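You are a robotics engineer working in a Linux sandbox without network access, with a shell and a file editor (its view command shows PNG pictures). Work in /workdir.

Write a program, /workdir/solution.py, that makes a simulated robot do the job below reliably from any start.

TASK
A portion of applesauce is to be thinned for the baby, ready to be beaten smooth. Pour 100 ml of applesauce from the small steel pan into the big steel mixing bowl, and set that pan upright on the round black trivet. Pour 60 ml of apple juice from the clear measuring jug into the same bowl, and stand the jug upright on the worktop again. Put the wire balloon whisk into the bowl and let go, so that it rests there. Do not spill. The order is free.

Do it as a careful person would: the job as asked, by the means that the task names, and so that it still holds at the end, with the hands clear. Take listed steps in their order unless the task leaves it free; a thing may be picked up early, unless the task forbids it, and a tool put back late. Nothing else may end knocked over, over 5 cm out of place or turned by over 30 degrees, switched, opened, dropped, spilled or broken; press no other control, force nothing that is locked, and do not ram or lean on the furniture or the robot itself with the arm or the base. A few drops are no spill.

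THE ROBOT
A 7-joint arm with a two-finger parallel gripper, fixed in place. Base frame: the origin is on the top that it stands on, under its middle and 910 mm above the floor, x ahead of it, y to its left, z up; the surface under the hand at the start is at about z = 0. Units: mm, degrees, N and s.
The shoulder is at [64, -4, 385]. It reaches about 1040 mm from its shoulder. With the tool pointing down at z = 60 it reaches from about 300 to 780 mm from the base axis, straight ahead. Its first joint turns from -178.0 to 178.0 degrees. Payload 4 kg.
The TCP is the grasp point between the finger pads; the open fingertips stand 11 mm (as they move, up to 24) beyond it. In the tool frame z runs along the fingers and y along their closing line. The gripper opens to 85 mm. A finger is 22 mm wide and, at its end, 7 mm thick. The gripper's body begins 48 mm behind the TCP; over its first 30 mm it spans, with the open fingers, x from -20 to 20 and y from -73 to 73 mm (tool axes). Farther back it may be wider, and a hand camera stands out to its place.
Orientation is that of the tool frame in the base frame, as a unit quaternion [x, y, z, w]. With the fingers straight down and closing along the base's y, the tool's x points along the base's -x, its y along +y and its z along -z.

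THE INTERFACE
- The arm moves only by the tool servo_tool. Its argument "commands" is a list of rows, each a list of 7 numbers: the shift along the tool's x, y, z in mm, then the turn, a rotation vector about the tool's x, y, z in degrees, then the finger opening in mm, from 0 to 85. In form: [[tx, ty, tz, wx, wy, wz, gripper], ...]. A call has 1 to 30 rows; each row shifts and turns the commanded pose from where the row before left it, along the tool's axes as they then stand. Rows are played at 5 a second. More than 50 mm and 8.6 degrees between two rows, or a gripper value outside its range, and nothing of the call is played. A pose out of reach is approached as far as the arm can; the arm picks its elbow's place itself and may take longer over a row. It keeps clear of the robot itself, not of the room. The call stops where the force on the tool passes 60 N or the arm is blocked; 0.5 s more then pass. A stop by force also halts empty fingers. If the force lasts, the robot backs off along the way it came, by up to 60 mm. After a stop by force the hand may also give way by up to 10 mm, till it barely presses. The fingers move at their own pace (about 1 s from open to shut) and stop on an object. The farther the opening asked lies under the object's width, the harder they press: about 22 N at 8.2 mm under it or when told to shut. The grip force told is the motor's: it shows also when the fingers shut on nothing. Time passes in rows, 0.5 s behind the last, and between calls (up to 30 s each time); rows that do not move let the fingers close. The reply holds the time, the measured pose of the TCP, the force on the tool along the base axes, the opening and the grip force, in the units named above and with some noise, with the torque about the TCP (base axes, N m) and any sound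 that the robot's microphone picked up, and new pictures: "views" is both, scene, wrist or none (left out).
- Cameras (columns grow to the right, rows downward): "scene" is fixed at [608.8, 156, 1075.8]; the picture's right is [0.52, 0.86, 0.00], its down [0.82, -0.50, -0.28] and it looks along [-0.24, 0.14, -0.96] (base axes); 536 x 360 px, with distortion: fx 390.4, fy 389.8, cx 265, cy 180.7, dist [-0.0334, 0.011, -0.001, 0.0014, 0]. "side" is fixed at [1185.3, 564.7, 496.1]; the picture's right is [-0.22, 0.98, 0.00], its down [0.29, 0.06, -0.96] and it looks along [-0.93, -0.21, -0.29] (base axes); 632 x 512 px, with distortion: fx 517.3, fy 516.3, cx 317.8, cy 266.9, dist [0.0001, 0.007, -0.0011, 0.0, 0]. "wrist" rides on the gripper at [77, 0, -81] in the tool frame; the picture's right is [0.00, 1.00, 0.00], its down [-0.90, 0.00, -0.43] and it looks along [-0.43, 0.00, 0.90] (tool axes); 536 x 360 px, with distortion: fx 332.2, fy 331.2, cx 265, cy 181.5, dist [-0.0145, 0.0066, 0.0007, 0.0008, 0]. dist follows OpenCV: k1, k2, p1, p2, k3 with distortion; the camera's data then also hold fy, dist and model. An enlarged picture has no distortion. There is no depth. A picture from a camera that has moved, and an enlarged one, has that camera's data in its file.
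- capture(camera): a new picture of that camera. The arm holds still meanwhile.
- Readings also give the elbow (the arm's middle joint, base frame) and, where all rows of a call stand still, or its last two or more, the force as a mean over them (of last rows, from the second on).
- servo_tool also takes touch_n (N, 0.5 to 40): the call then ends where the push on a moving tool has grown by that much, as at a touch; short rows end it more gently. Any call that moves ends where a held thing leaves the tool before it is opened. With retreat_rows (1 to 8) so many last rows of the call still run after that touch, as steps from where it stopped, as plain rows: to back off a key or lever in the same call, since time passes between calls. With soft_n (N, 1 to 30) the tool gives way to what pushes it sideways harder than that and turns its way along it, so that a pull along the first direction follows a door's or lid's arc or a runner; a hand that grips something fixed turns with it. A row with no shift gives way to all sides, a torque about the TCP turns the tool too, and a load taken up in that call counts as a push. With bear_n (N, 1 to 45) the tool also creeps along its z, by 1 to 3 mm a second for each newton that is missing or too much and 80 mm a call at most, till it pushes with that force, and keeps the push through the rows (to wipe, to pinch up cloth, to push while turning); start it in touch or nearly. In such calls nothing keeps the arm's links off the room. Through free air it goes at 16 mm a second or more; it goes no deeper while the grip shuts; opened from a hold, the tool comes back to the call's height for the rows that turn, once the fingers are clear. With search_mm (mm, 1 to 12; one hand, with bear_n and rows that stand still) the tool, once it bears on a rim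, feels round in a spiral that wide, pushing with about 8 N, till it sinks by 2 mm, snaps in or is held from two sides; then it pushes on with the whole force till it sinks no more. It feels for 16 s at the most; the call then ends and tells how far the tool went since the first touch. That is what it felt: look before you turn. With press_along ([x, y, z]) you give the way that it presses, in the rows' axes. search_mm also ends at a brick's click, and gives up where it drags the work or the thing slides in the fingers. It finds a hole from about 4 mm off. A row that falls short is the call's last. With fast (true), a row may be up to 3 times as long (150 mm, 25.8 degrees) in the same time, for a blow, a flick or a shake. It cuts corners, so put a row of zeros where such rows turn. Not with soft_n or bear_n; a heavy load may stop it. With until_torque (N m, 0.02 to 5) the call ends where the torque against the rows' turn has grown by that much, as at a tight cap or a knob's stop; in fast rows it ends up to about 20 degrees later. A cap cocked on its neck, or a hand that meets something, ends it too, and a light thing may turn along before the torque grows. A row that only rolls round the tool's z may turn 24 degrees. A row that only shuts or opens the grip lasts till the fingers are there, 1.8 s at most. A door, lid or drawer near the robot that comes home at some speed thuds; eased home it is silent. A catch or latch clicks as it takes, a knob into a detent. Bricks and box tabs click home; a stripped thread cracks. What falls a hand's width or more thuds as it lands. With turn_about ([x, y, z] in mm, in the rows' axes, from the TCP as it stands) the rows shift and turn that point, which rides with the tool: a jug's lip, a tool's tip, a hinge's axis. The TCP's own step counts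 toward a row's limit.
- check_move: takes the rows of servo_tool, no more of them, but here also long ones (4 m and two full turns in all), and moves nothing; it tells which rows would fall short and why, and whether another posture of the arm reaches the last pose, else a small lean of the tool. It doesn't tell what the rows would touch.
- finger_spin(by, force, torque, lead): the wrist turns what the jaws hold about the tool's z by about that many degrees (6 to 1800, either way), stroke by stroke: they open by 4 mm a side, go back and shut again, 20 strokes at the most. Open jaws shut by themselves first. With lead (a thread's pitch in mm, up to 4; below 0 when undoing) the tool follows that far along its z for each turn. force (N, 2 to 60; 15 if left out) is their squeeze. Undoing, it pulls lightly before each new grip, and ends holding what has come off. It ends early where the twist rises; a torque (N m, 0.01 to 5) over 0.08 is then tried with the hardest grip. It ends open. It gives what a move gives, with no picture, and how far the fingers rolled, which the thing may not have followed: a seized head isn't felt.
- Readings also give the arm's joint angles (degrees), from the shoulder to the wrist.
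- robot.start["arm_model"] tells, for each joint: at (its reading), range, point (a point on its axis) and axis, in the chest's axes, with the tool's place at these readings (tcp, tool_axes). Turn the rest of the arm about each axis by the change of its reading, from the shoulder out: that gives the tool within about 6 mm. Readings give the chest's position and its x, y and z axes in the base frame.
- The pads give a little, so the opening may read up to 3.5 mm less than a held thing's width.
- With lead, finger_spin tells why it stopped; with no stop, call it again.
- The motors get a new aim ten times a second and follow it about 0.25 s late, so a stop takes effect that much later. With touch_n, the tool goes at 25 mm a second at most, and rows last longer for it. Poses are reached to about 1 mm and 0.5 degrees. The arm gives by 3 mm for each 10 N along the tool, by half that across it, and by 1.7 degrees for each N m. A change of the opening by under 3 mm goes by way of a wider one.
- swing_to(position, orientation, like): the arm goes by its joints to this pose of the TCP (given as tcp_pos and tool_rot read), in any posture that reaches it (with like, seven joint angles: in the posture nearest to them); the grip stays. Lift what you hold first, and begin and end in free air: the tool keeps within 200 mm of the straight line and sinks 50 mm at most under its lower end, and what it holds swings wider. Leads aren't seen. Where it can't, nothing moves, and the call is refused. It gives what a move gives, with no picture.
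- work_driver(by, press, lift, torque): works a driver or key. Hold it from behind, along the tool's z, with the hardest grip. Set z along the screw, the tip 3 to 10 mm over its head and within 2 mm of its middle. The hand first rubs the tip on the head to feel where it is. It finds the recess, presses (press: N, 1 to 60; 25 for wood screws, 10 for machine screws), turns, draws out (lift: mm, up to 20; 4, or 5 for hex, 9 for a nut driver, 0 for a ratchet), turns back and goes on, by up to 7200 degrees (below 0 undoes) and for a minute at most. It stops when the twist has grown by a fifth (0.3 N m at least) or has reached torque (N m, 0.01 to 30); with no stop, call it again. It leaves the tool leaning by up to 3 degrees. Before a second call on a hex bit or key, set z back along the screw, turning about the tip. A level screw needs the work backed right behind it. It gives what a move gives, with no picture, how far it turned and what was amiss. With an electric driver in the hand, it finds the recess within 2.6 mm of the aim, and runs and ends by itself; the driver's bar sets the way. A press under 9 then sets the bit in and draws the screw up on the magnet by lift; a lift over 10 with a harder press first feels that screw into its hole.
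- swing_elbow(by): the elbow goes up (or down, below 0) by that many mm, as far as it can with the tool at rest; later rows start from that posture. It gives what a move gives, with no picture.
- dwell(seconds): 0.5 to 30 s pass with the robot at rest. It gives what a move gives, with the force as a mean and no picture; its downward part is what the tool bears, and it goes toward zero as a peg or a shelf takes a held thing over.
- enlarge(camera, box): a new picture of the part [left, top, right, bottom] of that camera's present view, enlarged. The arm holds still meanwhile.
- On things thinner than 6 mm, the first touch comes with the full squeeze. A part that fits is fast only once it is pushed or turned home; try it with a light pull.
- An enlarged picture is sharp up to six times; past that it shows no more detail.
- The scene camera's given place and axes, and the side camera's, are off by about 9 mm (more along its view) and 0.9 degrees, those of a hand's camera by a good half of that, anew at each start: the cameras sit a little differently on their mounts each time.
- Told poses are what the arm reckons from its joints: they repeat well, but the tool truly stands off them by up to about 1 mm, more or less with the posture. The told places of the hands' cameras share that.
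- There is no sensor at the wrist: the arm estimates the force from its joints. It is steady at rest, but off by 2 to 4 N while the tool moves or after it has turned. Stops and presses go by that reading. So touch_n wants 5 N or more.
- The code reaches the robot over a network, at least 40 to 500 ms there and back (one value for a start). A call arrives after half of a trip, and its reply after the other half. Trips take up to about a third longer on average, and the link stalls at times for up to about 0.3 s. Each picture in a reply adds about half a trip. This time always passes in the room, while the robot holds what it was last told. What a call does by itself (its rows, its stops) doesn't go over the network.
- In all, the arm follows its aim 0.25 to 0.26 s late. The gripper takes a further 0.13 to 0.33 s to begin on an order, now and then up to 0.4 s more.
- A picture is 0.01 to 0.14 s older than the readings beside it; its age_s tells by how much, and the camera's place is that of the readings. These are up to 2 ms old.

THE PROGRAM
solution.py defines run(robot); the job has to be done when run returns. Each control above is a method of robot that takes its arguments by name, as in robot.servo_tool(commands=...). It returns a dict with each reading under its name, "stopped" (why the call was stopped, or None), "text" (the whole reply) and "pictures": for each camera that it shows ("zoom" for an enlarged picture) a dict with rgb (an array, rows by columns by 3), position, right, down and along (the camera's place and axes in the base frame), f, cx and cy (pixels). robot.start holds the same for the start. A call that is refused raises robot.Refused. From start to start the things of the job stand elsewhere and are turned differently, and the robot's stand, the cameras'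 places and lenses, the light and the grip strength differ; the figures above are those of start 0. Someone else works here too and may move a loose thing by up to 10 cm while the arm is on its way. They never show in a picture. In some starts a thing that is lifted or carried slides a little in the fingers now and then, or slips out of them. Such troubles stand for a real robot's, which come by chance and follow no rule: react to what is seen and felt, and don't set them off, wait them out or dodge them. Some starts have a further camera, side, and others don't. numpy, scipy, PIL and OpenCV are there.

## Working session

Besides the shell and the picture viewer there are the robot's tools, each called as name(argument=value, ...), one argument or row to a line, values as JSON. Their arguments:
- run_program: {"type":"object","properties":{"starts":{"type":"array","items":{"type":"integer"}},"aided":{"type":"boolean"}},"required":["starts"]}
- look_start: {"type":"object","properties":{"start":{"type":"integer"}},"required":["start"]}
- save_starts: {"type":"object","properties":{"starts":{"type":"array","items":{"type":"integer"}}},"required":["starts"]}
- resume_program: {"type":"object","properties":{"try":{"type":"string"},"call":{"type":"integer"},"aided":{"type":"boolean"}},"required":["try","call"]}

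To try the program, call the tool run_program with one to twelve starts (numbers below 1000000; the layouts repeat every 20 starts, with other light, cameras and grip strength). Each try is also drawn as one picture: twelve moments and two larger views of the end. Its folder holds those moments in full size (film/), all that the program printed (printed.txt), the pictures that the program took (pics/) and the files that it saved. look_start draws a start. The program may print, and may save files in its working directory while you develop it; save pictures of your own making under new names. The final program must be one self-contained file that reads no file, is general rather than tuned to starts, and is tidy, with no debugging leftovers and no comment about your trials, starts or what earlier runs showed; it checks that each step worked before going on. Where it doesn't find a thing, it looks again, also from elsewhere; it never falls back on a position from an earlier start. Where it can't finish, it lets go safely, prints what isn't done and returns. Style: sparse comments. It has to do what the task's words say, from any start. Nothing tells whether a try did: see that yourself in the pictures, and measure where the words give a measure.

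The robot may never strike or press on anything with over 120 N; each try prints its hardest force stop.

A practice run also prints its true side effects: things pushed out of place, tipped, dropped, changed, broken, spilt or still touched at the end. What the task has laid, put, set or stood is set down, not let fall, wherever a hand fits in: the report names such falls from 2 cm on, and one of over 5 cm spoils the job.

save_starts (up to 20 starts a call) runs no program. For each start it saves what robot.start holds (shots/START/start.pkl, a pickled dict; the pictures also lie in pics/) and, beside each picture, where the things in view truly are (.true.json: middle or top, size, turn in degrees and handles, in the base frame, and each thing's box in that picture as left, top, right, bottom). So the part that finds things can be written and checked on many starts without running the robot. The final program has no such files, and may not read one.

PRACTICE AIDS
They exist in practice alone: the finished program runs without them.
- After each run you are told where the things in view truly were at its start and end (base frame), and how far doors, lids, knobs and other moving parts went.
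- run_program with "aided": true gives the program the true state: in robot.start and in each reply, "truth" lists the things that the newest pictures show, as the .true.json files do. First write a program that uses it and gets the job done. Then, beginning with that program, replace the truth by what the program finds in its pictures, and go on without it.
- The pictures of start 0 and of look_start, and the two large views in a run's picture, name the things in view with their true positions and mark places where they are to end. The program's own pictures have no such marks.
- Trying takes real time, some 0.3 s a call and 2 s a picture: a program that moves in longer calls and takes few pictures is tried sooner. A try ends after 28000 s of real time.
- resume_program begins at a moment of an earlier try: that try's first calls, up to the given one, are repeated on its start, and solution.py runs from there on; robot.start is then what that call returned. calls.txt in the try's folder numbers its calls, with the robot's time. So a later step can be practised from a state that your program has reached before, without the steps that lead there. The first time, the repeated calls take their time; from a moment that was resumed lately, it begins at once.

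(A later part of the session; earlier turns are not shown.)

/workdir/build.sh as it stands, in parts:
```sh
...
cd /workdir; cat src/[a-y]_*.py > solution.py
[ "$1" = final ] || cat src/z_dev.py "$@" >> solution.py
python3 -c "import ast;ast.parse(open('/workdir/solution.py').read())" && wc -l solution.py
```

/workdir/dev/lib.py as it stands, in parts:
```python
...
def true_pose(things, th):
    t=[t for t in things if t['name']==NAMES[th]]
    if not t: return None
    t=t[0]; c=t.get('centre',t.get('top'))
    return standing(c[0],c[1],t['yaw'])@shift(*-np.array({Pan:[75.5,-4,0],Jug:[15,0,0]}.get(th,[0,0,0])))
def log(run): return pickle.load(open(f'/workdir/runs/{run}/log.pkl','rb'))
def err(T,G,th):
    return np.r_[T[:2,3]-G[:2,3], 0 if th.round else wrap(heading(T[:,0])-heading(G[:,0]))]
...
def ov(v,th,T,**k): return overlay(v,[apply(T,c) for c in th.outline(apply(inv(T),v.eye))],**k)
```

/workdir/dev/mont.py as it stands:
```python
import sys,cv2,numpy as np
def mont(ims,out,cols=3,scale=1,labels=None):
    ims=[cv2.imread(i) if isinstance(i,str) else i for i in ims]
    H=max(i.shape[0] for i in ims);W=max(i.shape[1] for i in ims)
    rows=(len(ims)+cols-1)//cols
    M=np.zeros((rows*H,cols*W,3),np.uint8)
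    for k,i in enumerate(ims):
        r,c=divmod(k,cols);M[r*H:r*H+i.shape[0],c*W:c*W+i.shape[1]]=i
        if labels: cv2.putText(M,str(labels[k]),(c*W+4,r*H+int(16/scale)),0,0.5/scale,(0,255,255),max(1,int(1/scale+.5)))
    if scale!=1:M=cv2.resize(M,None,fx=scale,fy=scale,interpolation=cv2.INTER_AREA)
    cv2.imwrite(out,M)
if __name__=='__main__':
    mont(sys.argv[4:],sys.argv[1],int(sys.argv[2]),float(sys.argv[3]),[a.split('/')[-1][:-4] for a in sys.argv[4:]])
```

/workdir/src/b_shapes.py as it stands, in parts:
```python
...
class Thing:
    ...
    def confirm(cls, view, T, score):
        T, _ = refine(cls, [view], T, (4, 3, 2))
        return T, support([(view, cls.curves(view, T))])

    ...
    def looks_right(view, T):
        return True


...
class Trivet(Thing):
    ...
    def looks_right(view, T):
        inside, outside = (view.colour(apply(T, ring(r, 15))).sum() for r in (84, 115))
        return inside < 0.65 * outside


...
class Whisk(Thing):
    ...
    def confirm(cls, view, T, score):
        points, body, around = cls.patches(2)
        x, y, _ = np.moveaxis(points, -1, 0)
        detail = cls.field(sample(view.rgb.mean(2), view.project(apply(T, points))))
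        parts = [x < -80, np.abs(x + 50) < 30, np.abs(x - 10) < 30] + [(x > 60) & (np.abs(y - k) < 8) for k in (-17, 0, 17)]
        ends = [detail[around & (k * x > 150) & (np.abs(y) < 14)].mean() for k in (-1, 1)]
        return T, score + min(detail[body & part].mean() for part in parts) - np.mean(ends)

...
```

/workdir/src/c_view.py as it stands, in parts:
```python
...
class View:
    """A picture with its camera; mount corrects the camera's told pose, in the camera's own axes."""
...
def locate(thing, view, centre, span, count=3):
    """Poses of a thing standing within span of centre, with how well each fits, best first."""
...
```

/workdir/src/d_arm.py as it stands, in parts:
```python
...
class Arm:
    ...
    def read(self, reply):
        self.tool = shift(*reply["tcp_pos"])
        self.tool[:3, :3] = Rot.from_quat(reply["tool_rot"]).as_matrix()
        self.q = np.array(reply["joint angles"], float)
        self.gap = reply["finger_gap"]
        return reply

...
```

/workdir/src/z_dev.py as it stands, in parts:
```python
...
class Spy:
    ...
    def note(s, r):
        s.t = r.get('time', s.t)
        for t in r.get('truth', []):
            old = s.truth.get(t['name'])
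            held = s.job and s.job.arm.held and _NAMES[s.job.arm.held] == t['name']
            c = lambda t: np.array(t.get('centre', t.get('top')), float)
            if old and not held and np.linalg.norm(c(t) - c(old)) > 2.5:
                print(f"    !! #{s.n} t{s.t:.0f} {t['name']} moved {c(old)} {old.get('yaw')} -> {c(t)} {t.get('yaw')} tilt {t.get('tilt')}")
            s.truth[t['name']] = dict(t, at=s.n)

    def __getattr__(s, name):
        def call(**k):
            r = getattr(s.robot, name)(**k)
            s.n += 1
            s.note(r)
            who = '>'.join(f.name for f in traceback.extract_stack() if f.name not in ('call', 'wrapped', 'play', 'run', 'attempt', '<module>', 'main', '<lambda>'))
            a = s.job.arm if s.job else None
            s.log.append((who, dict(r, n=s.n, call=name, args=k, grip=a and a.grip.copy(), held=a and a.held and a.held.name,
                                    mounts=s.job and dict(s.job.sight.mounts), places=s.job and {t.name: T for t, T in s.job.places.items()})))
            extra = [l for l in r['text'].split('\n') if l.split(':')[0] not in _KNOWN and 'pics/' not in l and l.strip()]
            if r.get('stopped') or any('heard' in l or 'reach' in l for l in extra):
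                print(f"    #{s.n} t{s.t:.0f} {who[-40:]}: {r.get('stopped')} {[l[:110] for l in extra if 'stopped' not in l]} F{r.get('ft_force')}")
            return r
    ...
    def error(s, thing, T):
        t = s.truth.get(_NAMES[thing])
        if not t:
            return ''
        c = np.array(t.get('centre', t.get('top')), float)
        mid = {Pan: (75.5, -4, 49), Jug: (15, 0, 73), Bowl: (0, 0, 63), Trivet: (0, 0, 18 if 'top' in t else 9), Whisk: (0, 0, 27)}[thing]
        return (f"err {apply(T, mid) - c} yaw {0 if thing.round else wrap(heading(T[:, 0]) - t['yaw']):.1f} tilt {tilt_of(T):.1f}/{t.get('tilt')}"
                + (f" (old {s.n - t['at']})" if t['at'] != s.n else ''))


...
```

run_program(
  starts=[4,0,7,5],
  aided=true,
)

```text
start 4: the program ran to its end; ended at 626 s after 238 calls; force stops 0; side effects: none; picture: runs/010_start4/film.png
truly, at the start (base frame, mm): milk pan middle [476.0, 50.0, 49.0], turned -94.0 degrees; steel mixing bowl middle [310.0, 390.0, 63.0], turned -90.0 degrees; trivet top [130.0, 610.0, 18.0], turned -90.0 degrees; measuring jug middle [409.0, 678.0, 73.0], turned -91.0 degrees; main worktop top [110.0, 114.0, 0.0], turned -90.0 degrees; whisk middle [510.0, 420.0, 27.0], turned -90.0 degrees; blender plug middle [220.0, 53.0, 69.0], turned 180.0 degrees
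truly, at the end (base frame, mm): milk pan middle [476.0, 50.0, 49.0], turned -94.0 degrees; steel mixing bowl middle [300.0, 381.0, 63.0], turned -81.0 degrees; trivet top [130.0, 610.0, 18.0], turned -90.0 degrees; measuring jug middle [309.0, 624.0, 73.0], turned 42.0 degrees; main worktop top [110.0, 114.0, 0.0], turned -90.0 degrees; whisk middle [456.0, 353.0, 27.0], turned -91.0 degrees; lid middle [250.0, -180.0, 93.0], turned -90.0 degrees; dial middle [230.0, -330.0, 48.0], turned to 0.0 degrees (shut 0.0, open 355.0)
truly, parts that move: front right burner knob turns from 0 (shut) to 245 (open) degrees: 230 at the start, 230 to 230 on the way, 230 at the end; blender button slides from 0 (shut) to 3 (open) mm: -0 at the start, -0 to -0 on the way, -0 at the end; back right burner knob turns from 0 (shut) to 245 (open) degrees: 0 at the start, 0 to 0 on the way, 0 at the end; dial turns from 0 (shut) to 355 (open) degrees: 0 at the start, 0 to 0 on the way, 0 at the end
applesauce: the pan was not found
Not done: applesauce
apple_juice: the fingers met something on their way to the jug
apple_juice: the fingers met something on their way to the jug
apple_juice: the fingers met something on their way to the jug
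apple_juice: the fingers missed the jug
apple_juice: the fingers missed the jug
Not done: apple_juice
whisk: the whisk is no longer where it was
whisk: the whisk was not found
Not done: whisk
end 238 626.1

start 0: the program ran to its end; ended at 403 s after 160 calls; force stops 0; side effects: none; picture: runs/010_start0/film.png
truly, at the start (base frame, mm): milk pan middle [447.0, 140.0, 49.0], turned -167.0 degrees; steel mixing bowl middle [310.0, 390.0, 63.0], turned -90.0 degrees; trivet top [130.0, 610.0, 18.0], turned -90.0 degrees; measuring jug middle [368.0, 718.0, 73.0], turned 52.0 degrees; main worktop top [110.0, 114.0, 0.0], turned -90.0 degrees; whisk middle [510.0, 420.0, 27.0], turned -90.0 degrees; blender plug middle [220.0, 53.0, 69.0], turned 180.0 degrees
truly, at the end (base frame, mm): milk pan middle [447.0, 140.0, 49.0], turned -167.0 degrees; steel mixing bowl middle [310.0, 390.0, 63.0], turned -90.0 degrees; trivet top [130.0, 610.0, 18.0], turned -90.0 degrees; measuring jug middle [319.0, 629.0, 73.0], turned 88.0 degrees; main worktop top [110.0, 114.0, 0.0], turned -90.0 degrees; whisk middle [276.0, 440.0, 87.0], turned -58.0 degrees; trivet middle [130.0, 610.0, 9.0], turned -90.0 degrees; potato masher middle [-76.0, 500.0, 29.0], turned -90.0 degrees; front right burner knob middle [234.0, 815.0, 16.0], turned to 230.0 degrees (shut 0.0, open 245.0); hand blender middle [-9.0, 279.0, 30.0], turned 112.0 degrees
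truly, parts that move: front right burner knob turns from 0 (shut) to 245 (open) degrees: 230 at the start, 230 to 230 on the way, 230 at the end; blender button slides from 0 (shut) to 3 (open) mm: -0 at the start, -0 to -0 on the way, -0 at the end; back right burner knob turns from 0 (shut) to 245 (open) degrees: 0 at the start, 0 to 0 on the way, 0 at the end; dial turns from 0 (shut) to 355 (open) degrees: 0 at the start, 0 to 0 on the way, 0 at the end; blender rotor turns from 0 (shut) to 360 (open) degrees: 0 at the start, 0 to 0 on the way, 0 at the end
applesauce: the arm finds no clear way
applesauce: the arm finds no clear way
applesauce: the arm finds no clear way
applesauce: the arm finds no clear way
applesauce: the arm finds no clear way
Not done: applesauce
apple_juice: the fingers missed the jug
apple_juice: the fingers missed the jug
apple_juice: the fingers missed the jug
apple_juice: the fingers missed the jug
apple_juice: the fingers missed the jug
Not done: apple_juice
whisk: the whisk is no longer where it was
end 160 403.0

start 7: the program ran to its end; ended at 406 s after 116 calls; force stops 0; side effects: none; picture: runs/010_start7/film.png
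truly, at the start (base frame, mm): milk pan middle [416.0, 40.0, 49.0], turned 172.0 degrees; steel mixing bowl middle [310.0, 390.0, 63.0], turned -90.0 degrees; trivet top [130.0, 610.0, 18.0], turned -90.0 degrees; measuring jug middle [355.0, 733.0, 73.0], turned 3.0 degrees; whisk middle [510.0, 420.0, 27.0], turned -90.0 degrees
truly, at the end (base frame, mm): milk pan middle [515.0, -43.0, 49.0], turned -68.0 degrees; steel mixing bowl middle [310.0, 390.0, 63.0], turned -90.0 degrees; trivet top [130.0, 610.0, 18.0], turned -90.0 degrees; measuring jug middle [355.0, 733.0, 73.0], turned 3.0 degrees; whisk middle [510.0, 420.0, 27.0], turned -90.0 degrees; blender plug middle [220.0, 53.0, 69.0], turned 180.0 degrees
truly, parts that move: front right burner knob turns from 0 (shut) to 245 (open) degrees: 230 at the start, 230 to 230 on the way, 230 at the end; blender button slides from 0 (shut) to 3 (open) mm: -0 at the start, -0 to -0 on the way, -0 at the end; back right burner knob turns from 0 (shut) to 245 (open) degrees: 0 at the start, 0 to 0 on the way, 0 at the end; dial turns from 0 (shut) to 355 (open) degrees: 0 at the start, 0 to 0 on the way, 0 at the end; blender rotor turns from 0 (shut) to 360 (open) degrees: 0 at the start, 0 to 0 on the way, 0 at the end
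applesauce: the pan was not found
Not done: applesauce
apple_juice: the jug's handle stays out of reach
apple_juice: the jug's handle stays out of reach
apple_juice: the jug's handle stays out of reach
apple_juice: the jug's handle stays out of reach
apple_juice: the jug's handle stays out of reach
Not done: apple_juice
whisk: the arm finds no clear way
whisk: the arm finds no clear way
whisk: the arm finds no clear way
whisk: the arm finds no clear way
whisk: the arm finds no clear way
Not done: whisk
end 116 405.5

start 5: the program ran to its end; ended at 327 s after 118 calls; force stops 0; side effects: none; picture: runs/010_start5/film.png
truly, at the start (base frame, mm): milk pan middle [457.0, 87.0, 49.0], turned -35.0 degrees; steel mixing bowl middle [310.0, 390.0, 63.0], turned -90.0 degrees; trivet top [130.0, 610.0, 18.0], turned -90.0 degrees; measuring jug middle [487.0, 684.0, 73.0], turned 61.0 degrees; whisk middle [510.0, 420.0, 27.0], turned -90.0 degrees
truly, at the end (base frame, mm): milk pan middle [457.0, 87.0, 49.0], turned -35.0 degrees; steel mixing bowl middle [296.0, 374.0, 63.0], turned -77.0 degrees; trivet top [130.0, 610.0, 18.0], turned -90.0 degrees; measuring jug middle [336.0, 586.0, 73.0], turned 0.0 degrees; main worktop top [110.0, 114.0, 0.0], turned -90.0 degrees; whisk middle [510.0, 420.0, 27.0], turned -90.0 degrees; trivet middle [130.0, 610.0, 9.0], turned -90.0 degrees; front right burner knob middle [234.0, 815.0, 16.0], turned to 230.0 degrees (shut 0.0, open 245.0); back right burner knob middle [234.0, 915.0, 16.0], turned to 0.0 degrees (shut 0.0, open 245.0); potato masher middle [-76.0, 500.0, 29.0], turned -90.0 degrees
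truly, parts that move: front right burner knob turns from 0 (shut) to 245 (open) degrees: 230 at the start, 230 to 230 on the way, 230 at the end; blender button slides from 0 (shut) to 3 (open) mm: -0 at the start, -0 to -0 on the way, -0 at the end; back right burner knob turns from 0 (shut) to 245 (open) degrees: 0 at the start, 0 to 0 on the way, 0 at the end; dial turns from 0 (shut) to 355 (open) degrees: 0 at the start, 0 to 0 on the way, 0 at the end
applesauce: the pan was not found
Not done: applesauce
apple_juice: the jug's handle stays out of reach
apple_juice: a move fell short
Traceback (most recent call last):
<run_path>.Trouble: a move fell short

During handling of the above exception, another exception occurred:

Traceback (most recent call last):
<run_path>.Trouble: a move fell short
end 118 327.4
```

```bash
cd /workdir && for s in 4 0; do echo == $s; cut -c1-210 runs/010_start$s/out.txt | sed 's/  */ /g' | head -60; done
```

```text
== 4
 #1 t20 run_module_as_main>_run_code>raise_elbow: None ['out of reach, approached as far as the arm can: row 1'] F[-2.2, 0.2, -0.2]
 !! #2 t24 trivet moved [130. 610. 18.] -90.0 -> [130. 610. 9.] -90.0 tilt 0
 !! #3 t25 trivet moved [130. 610. 9.] -90.0 -> [130. 610. 18.] -90.0 tilt None
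 !! #3 t25 trivet moved [130. 610. 18.] -90.0 -> [130. 610. 9.] -90.0 tilt 0
 #3 t25 cpu0.5 find trivet err [-3.2 -1.5 0. ] yaw 0.0 tilt 0.0/0 q[ 45 45 -46 72 9 72 122]
 !! #4 t29 trivet moved [130. 610. 9.] -90.0 -> [130. 610. 18.] -90.0 tilt None
 !! #4 t29 trivet moved [130. 610. 18.] -90.0 -> [130. 610. 9.] -90.0 tilt 0
 !! #5 t29 trivet moved [130. 610. 9.] -90.0 -> [130. 610. 18.] -90.0 tilt None
 !! #5 t29 trivet moved [130. 610. 18.] -90.0 -> [130. 610. 9.] -90.0 tilt 0
 !! #6 t32 trivet moved [130. 610. 9.] -90.0 -> [130. 610. 18.] -90.0 tilt None
 !! #6 t32 trivet moved [130. 610. 18.] -90.0 -> [130. 610. 9.] -90.0 tilt 0
 !! #7 t32 trivet moved [130. 610. 9.] -90.0 -> [130. 610. 18.] -90.0 tilt None
 !! #7 t32 trivet moved [130. 610. 18.] -90.0 -> [130. 610. 9.] -90.0 tilt 0
 !! #8 t35 trivet moved [130. 610. 9.] -90.0 -> [130. 610. 18.] -90.0 tilt None
 !! #8 t35 trivet moved [130. 610. 18.] -90.0 -> [130. 610. 9.] -90.0 tilt 0
 #8 t35 run_module_as_main>_run_code>raise_elbow: None ['out of reach, approached as far as the arm can: row 1'] F[-3.6, -1.1, -0.9]
 !! #9 t37 trivet moved [130. 610. 9.] -90.0 -> [130. 610. 18.] -90.0 tilt None
 #10 t38 cpu0.7 find mixing bowl err [-0. -0. 0.] yaw 0.0 tilt 0.0/0 q[ 17 17 -25 90 -15 79 141]
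applesauce: the pan was not found
Not done: applesauce
 #24 t126 cpu0.8 find mixing bowl err [-0. -0.1 0. ] yaw 0.0 tilt 0.0/0 q[ 16 18 -28 89 -13 79 140]
 !! #25 t129 trivet moved [130. 610. 18.] -90.0 -> [130. 610. 9.] -90.0 tilt 0
 !! #26 t130 trivet moved [130. 610. 9.] -90.0 -> [130. 610. 18.] -90.0 tilt None
 !! #26 t130 trivet moved [130. 610. 18.] -90.0 -> [130. 610. 9.] -90.0 tilt 0
 #26 t130 cpu2.4 find jug err [-15.3 18.6 0. ] yaw -98.7 tilt 0.0/0 q[ 24 33 -33 91 -16 41 152]
 !! #27 t137 trivet moved [130. 610. 9.] -90.0 -> [130. 610. 18.] -90.0 tilt None
 !! #27 t137 trivet moved [130. 610. 18.] -90.0 -> [130. 610. 9.] -90.0 tilt 0
 !! #28 t138 trivet moved [130. 610. 9.] -90.0 -> [130. 610. 18.] -90.0 tilt None
 !! #28 t138 trivet moved [130. 610. 18.] -90.0 -> [130. 610. 9.] -90.0 tilt 0
 !! #29 t140 trivet moved [130. 610. 9.] -90.0 -> [130. 610. 18.] -90.0 tilt None
 !! #29 t140 trivet moved [130. 610. 18.] -90.0 -> [130. 610. 9.] -90.0 tilt 0
 !! #30 t142 trivet moved [130. 610. 9.] -90.0 -> [130. 610. 18.] -90.0 tilt None
 !! #30 t142 trivet moved [130. 610. 18.] -90.0 -> [130. 610. 9.] -90.0 tilt 0
 !! #31 t144 trivet moved [130. 610. 9.] -90.0 -> [130. 610. 18.] -90.0 tilt None
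 !! #31 t144 measuring jug moved [409. 678. 73.] -91.0 -> [407. 681. 73.] -87.0 tilt 0
 !! #31 t144 trivet moved [130. 610. 18.] -90.0 -> [130. 610. 9.] -90.0 tilt 0
 #31 t144 cpu0.2 take jug pitch 70 err [-13.6 15.5 0. ] yaw -104.4 tilt 0.0/0 gap 6.1 F 25.9 q[ 56 68 -3 44 -18 62 79]
 !! #32 t145 trivet moved [130. 610. 9.] -90.0 -> [130. 610. 18.] -90.0 tilt None
 !! #32 t145 trivet moved [130. 610. 18.] -90.0 -> [130. 610. 9.] -90.0 tilt 0
 !! #33 t149 trivet moved [130. 610. 9.] -90.0 -> [130. 610. 18.] -90.0 tilt None
 !! #33 t149 trivet moved [130. 610. 18.] -90.0 -> [130. 610. 9.] -90.0 tilt 0
 !! #34 t150 trivet moved [130. 610. 9.] -90.0 -> [130. 610. 18.] -90.0 tilt None
 !! #34 t150 trivet moved [130. 610. 18.] -90.0 -> [130. 610. 9.] -90.0 tilt 0
 !! #35 t152 trivet moved [130. 610. 9.] -90.0 -> [130. 610. 18.] -90.0 tilt None
 !! #35 t152 trivet moved [130. 610. 18.] -90.0 -> [130. 610. 9.] -90.0 tilt 0
 !! #36 t154 trivet moved [130. 610. 9.] -90.0 -> [130. 610. 18.] -90.0 tilt None
 !! #36 t154 trivet moved [130. 610. 18.] -90.0 -> [130. 610. 9.] -90.0 tilt 0
 !! #37 t156 trivet moved [130. 610. 9.] -90.0 -> [130. 610. 18.] -90.0 tilt None
 !! #37 t156 trivet moved [130. 610. 18.] -90.0 -> [130. 610. 9.] -90.0 tilt 0
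 #37 t156 cpu0.0 let_go q[ 51 73 -12 16 -5 103 128]
 !! #38 t159 trivet moved [130. 610. 9.] -90.0 -> [130. 610. 18.] -90.0 tilt None
 !! #38 t159 trivet moved [130. 610. 18.] -90.0 -> [130. 610. 9.] -90.0 tilt 0
 !! #39 t160 trivet moved [130. 610. 9.] -90.0 -> [130. 610. 18.] -90.0 tilt None
 !! #39 t160 trivet moved [130. 610. 18.] -90.0 -> [130. 610. 9.] -90.0 tilt 0
 #39 t160 cpu1.8 find jug err [2.4 7.4 0. ] yaw 28.4 tilt 0.0/0 q[ 51 13 -15 117 -19 19 118]
 !! #40 t165 trivet moved [130. 610. 9.] -90.0 -> [130. 610. 18.] -90.0 tilt None
 !! #40 t165 trivet moved [130. 610. 18.] -90.0 -> [130. 610. 9.] -90.0 tilt 0
 !! #41 t166 trivet moved [130. 610. 9.] -90.0 -> [130. 610. 18.] -90.0 tilt None
 !! #41 t166 trivet moved [130. 610. 18.] -90.0 -> [130. 610. 9.] -90.0 tilt 0
 !! #42 t168 trivet moved [130. 610. 9.] -90.0 -> [130. 610. 18.] -90.0 tilt None
== 0
 !! #1 t19 trivet moved [130. 610. 18.] -90.0 -> [130. 610. 9.] -90.0 tilt 0
 !! #2 t20 trivet moved [130. 610. 9.] -90.0 -> [130. 610. 18.] -90.0 tilt None
 !! #2 t20 trivet moved [130. 610. 18.] -90.0 -> [130. 610. 9.] -90.0 tilt 0
 #2 t20 cpu0.5 find trivet err [-8. -0.8 0. ] yaw 0.0 tilt 0.0/0 q[ 61 42 -19 67 -9 75 135]
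 !! #3 t23 trivet moved [130. 610. 9.] -90.0 -> [130. 610. 18.] -90.0 tilt None
 !! #3 t23 trivet moved [130. 610. 18.] -90.0 -> [130. 610. 9.] -90.0 tilt 0
 !! #4 t24 trivet moved [130. 610. 9.] -90.0 -> [130. 610. 18.] -90.0 tilt None
 !! #4 t24 trivet moved [130. 610. 18.] -90.0 -> [130. 610. 9.] -90.0 tilt 0
 !! #5 t26 trivet moved [130. 610. 9.] -90.0 -> [130. 610. 18.] -90.0 tilt None
 !! #5 t26 trivet moved [130. 610. 18.] -90.0 -> [130. 610. 9.] -90.0 tilt 0
 !! #6 t27 trivet moved [130. 610. 9.] -90.0 -> [130. 610. 18.] -90.0 tilt None
 !! #6 t27 trivet moved [130. 610. 18.] -90.0 -> [130. 610. 9.] -90.0 tilt 0
 !! #7 t31 trivet moved [130. 610. 9.] -90.0 -> [130. 610. 18.] -90.0 tilt None
 #8 t31 cpu0.9 find mixing bowl err [-0.2 -0.4 0. ] yaw 0.0 tilt 0.0/0 q[ 21 0 -6 118 -41 58 117]
 #10 t37 cpu3.6 find pan err [-1.4 1. 0. ] yaw 1.0 tilt 0.0/0 q[ 46 13 -21 113 29 74 149]
applesauce: the arm finds no clear way
 #11 t42 run_module_as_main>_run_code>raise_elbow: None ['out of reach, approached as far as the arm can: row 1'] F[-2.2, -1.0, 0.6]
 #13 t46 cpu0.6 find mixing bowl err [-0.2 -0.2 0. ] yaw 0.0 tilt 0.0/0 q[ 27 17 -13 90 -18 80 144]
 #15 t50 cpu3.7 find pan err [0.2 1. 0. ] yaw 0.5 tilt 0.0/0 q[ 45 13 -20 112 30 74 150]
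applesauce: the arm finds no clear way
 #16 t55 run_module_as_main>_run_code>raise_elbow: None ['out of reach, approached as far as the arm can: row 1'] F[-1.6, -0.3, 1.2]
 #18 t58 cpu0.7 find mixing bowl err [ 0.1 -0. 0. ] yaw 0.0 tilt 0.0/0 q[ 27 17 -13 90 -18 80 144]
 #20 t63 cpu3.7 find pan err [-1. 1.1 0. ] yaw 0.9 tilt 0.0/0 q[ 46 14 -18 112 29 74 150]
applesauce: the arm finds no clear way
 #21 t68 run_module_as_main>_run_code>raise_elbow: None ['out of reach, approached as far as the arm can: row 1'] F[-1.2, -1.9, 1.3]
 #23 t71 cpu0.6 find mixing bowl err [ 0.1 -0.2 0. ] yaw 0.0 tilt 0.0/0 q[ 29 16 -11 90 -18 80 145]
 #25 t76 cpu3.1 find pan err [-0.7 1.3 0. ] yaw 0.9 tilt 0.0/0 q[ 46 14 -18 112 29 74 151]
applesauce: the arm finds no clear way
 #26 t80 run_module_as_main>_run_code>raise_elbow: None ['out of reach, approached as far as the arm can: row 1'] F[-0.3, -1.2, 1.2]
 #28 t84 cpu0.7 find mixing bowl err [-0.2 -0. 0. ] yaw 0.0 tilt 0.0/0 q[ 28 16 -11 90 -18 80 145]
 #30 t88 cpu2.7 find pan err [-1.3 1. 0. ] yaw 0.9 tilt 0.0/0 q[ 46 13 -18 112 29 74 151]
applesauce: the arm finds no clear way
Not done: applesauce
 #31 t92 run_module_as_main>_run_code>raise_elbow: None ['out of reach, approached as far as the arm can: row 1'] F[-1.8, -1.1, 0.6]
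 #33 t96 cpu0.6 find mixing bowl err [-0.3 -0. 0. ] yaw 0.0 tilt 0.0/0 q[ 29 17 -11 90 -18 80 145]
 !! #41 t129 trivet moved [130. 610. 18.] -90.0 -> [130. 610. 9.] -90.0 tilt 0
 !! #42 t131 trivet moved [130. 610. 9.] -90.0 -> [130. 610. 18.] -90.0 tilt None
 !! #42 t131 trivet moved [130. 610. 18.] -90.0 -> [130. 610. 9.] -90.0 tilt 0
 !! #43 t132 trivet moved [130. 610. 9.] -90.0 -> [130. 610. 18.] -90.0 tilt None
 !! #43 t132 trivet moved [130. 610. 18.] -90.0 -> [130. 610. 9.] -90.0 tilt 0
 #43 t132 cpu14.4 find jug err [-25. -9.8 0. ] yaw 118.2 tilt 0.0/0 q[ 48 25 -25 127 133 23 124]
 !! #44 t141 trivet moved [130. 610. 9.] -90.0 -> [130. 610. 18.] -90.0 tilt None
 !! #44 t141 trivet moved [130. 610. 18.] -90.0 -> [130. 610. 9.] -90.0 tilt 0
 !! #45 t142 trivet moved [130. 610. 9.] -90.0 -> [130. 610. 18.] -90.0 tilt None
 !! #45 t142 trivet moved [130. 610. 18.] -90.0 -> [130. 610. 9.] -90.0 tilt 0
 !! #46 t143 trivet moved [130. 610. 9.] -90.0 -> [130. 610. 18.] -90.0 tilt None
 !! #46 t143 trivet moved [130. 610. 18.] -90.0 -> [130. 610. 9.] -90.0 tilt 0
 !! #47 t145 trivet moved [130. 610. 9.] -90.0 -> [130. 610. 18.] -90.0 tilt None
 !! #47 t145 trivet moved [130. 610. 18.] -90.0 -> [130. 610. 9.] -90.0 tilt 0
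 !! #48 t148 trivet moved [130. 610. 9.] -90.0 -> [130. 610. 18.] -90.0 tilt None
 !! #48 t148 trivet moved [130. 610. 18.] -90.0 -> [130. 610. 9.] -90.0 tilt 0
 !! #49 t150 trivet moved [130. 610. 9.] -90.0 -> [130. 610. 18.] -90.0 tilt None
 !! #49 t150 measuring jug moved [368. 718. 73.] 52.0 -> [361. 728. 73.] 62.0 tilt 1
 !! #49 t150 trivet moved [130. 610. 18.] -90.0 -> [130. 610. 9.] -90.0 tilt 0
 #49 t150 cpu0.2 take jug pitch 70 err [-17.7 -19. -0. ] yaw 108.4 tilt 0.0/1 gap 5.2 F 19.3 q[ 60 64 -9 55 -10 49 58]
 !! #50 t151 trivet moved [130. 610. 9.] -90.0 -> [130. 610. 18.] -90.0 tilt None
 !! #50 t151 trivet moved [130. 610. 18.] -90.0 -> [130. 610. 9.] -90.0 tilt 0
 !! #51 t155 trivet moved [130. 610. 9.] -90.0 -> [130. 610. 18.] -90.0 tilt None
 !! #51 t155 trivet moved [130. 610. 18.] -90.0 -> [130. 610. 9.] -90.0 tilt 0
 !! #52 t156 trivet moved [130. 610. 9.] -90.0 -> [130. 610. 18.] -90.0 tilt None
```

View /workdir/runs/010_start0/film.png

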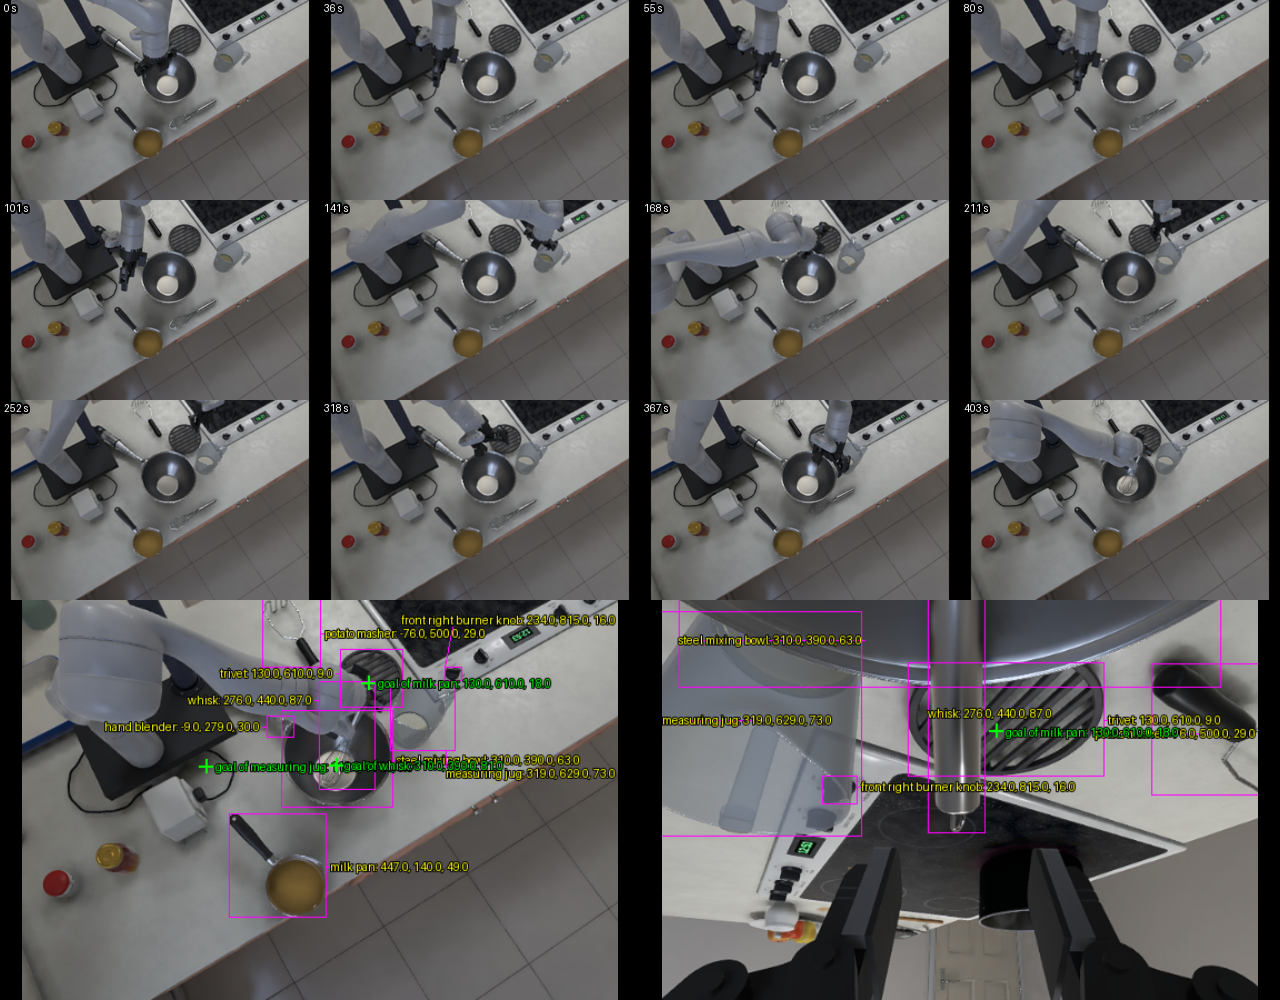

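```bash
cd /workdir && python3 - <<'E'
p='src/z_dev.py'; s=open(p).read()
s=s.replace("        for t in r.get('truth', []):\n","        for t in r.get('truth', []):\n            if 'top' in t:\n                t = dict(t, centre=t['top'][:2] + [9])\n")
s=s.replace("18 if 'top' in t else 9","9")
s=s.replace("'main', '<lambda>'))","'main', '<lambda>') and 'run_' not in f.name)")
s=s.replace("if r.get('stopped') or any(","if r.get('stopped') or name != 'swing_elbow' and any(")
open(p,'w').write(s)
E
cat >> dev/lib.py <<'E'

def wview(r,cam='wrist'):
    return View(r['pictures'][cam],r['mounts']['wrist' if cam=='zoom' else cam])
def pics(run,cam='wrist',who=''):
    return [(w,r) for w,r in log(run)[1:] if cam in r.get('pictures',{}) and who in w]
def bgr(r,cam='wrist'): return np.ascontiguousarray(r['pictures'][cam]['rgb'][...,::-1])
E
cd dev; python3 - <<'E'
from lib import *
ims=[];lab=[]
for run,ns in (('010_start4',(12,15,26,39)),('010_start0',(10,35,43)),('010_start5',None),('010_start7',None)):
    P=pics(run,who='find')
    print(run,[(r['n'],w.split('>')[-3]) for w,r in P])
    if ns is None: ns=[r['n'] for w,r in P if 'take_pan' in w][:2][-1:]+[r['n'] for w,r in P if 'take_jug' in w][:1]
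    for w,r in P:
        if r['n'] in ns:
            th=Pan if 'take_pan' in w else Jug
            v=wview(r); G=true_pose(r['truth'],th)
            if G is None: continue
            f=locate(th,v,G[:3,3],150)
            print(run,r['n'],th.name,[(err(T,G,th),round(s,2)) for T,s in f],'true',th.confirm(v,G,0)[1],th.looks_right(v,G))
            im=ov(v,th,G)
            if f: im=ov(v,th,f[0][0],im=im,col=(0,0,255))
            ims.append(im);lab.append(f"{run} {r['n']}")
mont(ims,'/tmp/m.png',3,1,lab)
E
```

```text
010_start4 [(3, 'calibrate_wrist'), (10, 'applesauce'), (13, 'find'), (16, 'find'), (19, 'find'), (22, 'find'), (24, 'apple_juice'), (26, 'take_jug'), (39, 'take_jug'), (52, 'take_jug'), (65, 'take_jug'), (72, 'apple_juice'), (74, 'take_jug'), (87, 'take_jug'), (95, 'apple_juice'), (97, 'take_jug'), (110, 'take_jug'), (123, 'take_jug'), (136, 'take_jug'), (149, 'take_jug'), (156, 'apple_juice'), (158, 'take_jug'), (171, 'take_jug'), (182, 'apple_juice'), (184, 'take_jug'), (194, 'whisk'), (196, 'whisk'), (202, 'whisk'), (204, 'whisk'), (206, 'whisk'), (208, 'whisk'), (211, 'whisk'), (213, 'whisk'), (215, 'find'), (217, 'whisk'), (220, 'whisk'), (222, 'whisk'), (224, 'find'), (227, 'whisk'), (229, 'whisk'), (231, 'find'), (234, 'whisk'), (236, 'whisk'), (238, 'find')]
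010_start4 26 jug [(array([ -0.73,   0.87, -96.55]), np.float64(0.5)), (array([118.88, -18.35, -98.53]), np.float64(0.24)), (array([-71.95,  96.19, -99.01]), np.float64(0.21))] true 0.7581181489219961 True
010_start4 39 jug [(array([-0.  ,  0.47, 36.05]), np.float64(0.6)), (array([-93.33, -49.2 ,  26.6 ]), np.float64(0.29)), (array([   6.9 , -120.94, -149.48]), np.float64(0.22))] true 0.8374213876650315 True
010_start0 [(2, 'calibrate_wrist'), (8, 'applesauce'), (10, 'take_pan'), (13, 'applesauce'), (15, 'take_pan'), (18, 'applesauce'), (20, 'take_pan'), (23, 'applesauce'), (25, 'take_pan'), (28, 'applesauce'), (30, 'take_pan'), (33, 'apple_juice'), (35, 'take_jug'), (38, 'take_jug'), (40, 'take_jug'), (43, 'take_jug'), (57, 'take_jug'), (70, 'take_jug'), (81, 'apple_juice'), (83, 'take_jug'), (94, 'apple_juice'), (96, 'take_jug'), (107, 'apple_juice'), (109, 'take_jug'), (118, 'apple_juice'), (120, 'take_jug'), (129, 'whisk'), (131, 'whisk'), (136, 'whisk'), (138, 'whisk'), (140, 'whisk'), (143, 'whisk')]
010_start0 10 pan [(array([-1.63,  2.26,  0.98]), np.float64(0.94))] true 0.925 True
010_start0 35 jug [] true 0.0 True
010_start0 43 jug [(array([ -1.09,  -0.66, -51.94]), np.float64(0.52)), (array([  16.1 , -120.11,  130.95]), np.float64(0.14)), (array([-136.07, -107.56, -148.62]), np.float64(0.07))] true 0.755768709404524 True
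010_start5 [(2, 'calibrate_wrist'), (8, 'applesauce'), (11, 'take_pan'), (13, 'find'), (16, 'find'), (19, 'find'), (22, 'find'), (24, 'apple_juice'), (26, 'take_jug'), (39, 'take_jug'), (52, 'take_jug'), (65, 'take_jug'), (78, 'take_jug'), (91, 'apple_juice'), (93, 'take_jug'), (106, 'take_jug')]
010_start5 13 pan [(array([  -1.57,    0.52, -132.8 ]), np.float64(0.58))] true 0.96875 True
010_start5 26 jug [(array([  0.3 ,   0.21, -65.17]), np.float64(0.57)), (array([-90.73,  73.42, -60.46]), np.float64(0.17)), (array([ -13.97, -121.53,  -52.51]), np.float64(0.13))] true 0.608701839003452 True
010_start7 [(2, 'calibrate_wrist'), (9, 'applesauce'), (12, 'take_pan'), (14, 'take_pan'), (26, 'take_pan'), (29, 'take_pan'), (33, 'find'), (36, 'find'), (39, 'find'), (42, 'take_pan'), (45, 'find'), (48, 'apple_juice'), (52, 'take_jug'), (57, 'apple_juice'), (60, 'take_jug'), (62, 'take_jug'), (64, 'find'), (67, 'take_jug'), (69, 'find'), (71, 'take_jug'), (74, 'take_jug'), (77, 'apple_juice'), (79, 'take_jug'), (84, 'apple_juice'), (86, 'take_jug'), (89, 'apple_juice'), (91, 'take_jug'), (94, 'whisk'), (96, 'whisk'), (99, 'whisk'), (101, 'whisk'), (104, 'whisk'), (106, 'whisk'), (109, 'whisk'), (111, 'whisk'), (114, 'whisk'), (116, 'whisk')]
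010_start7 14 pan [(array([0.  , 1.13, 0.07]), np.float64(0.93))] true 0.9375 True
010_start7 52 jug [(array([-0.28,  3.53,  0.76]), np.float64(0.79)), (array([-113.9 ,   45.11, -176.65]), np.float64(0.27)), (array([-55.86, 106.57,  93.18]), np.float64(0.16))] true 0.7907918294270834 True
```

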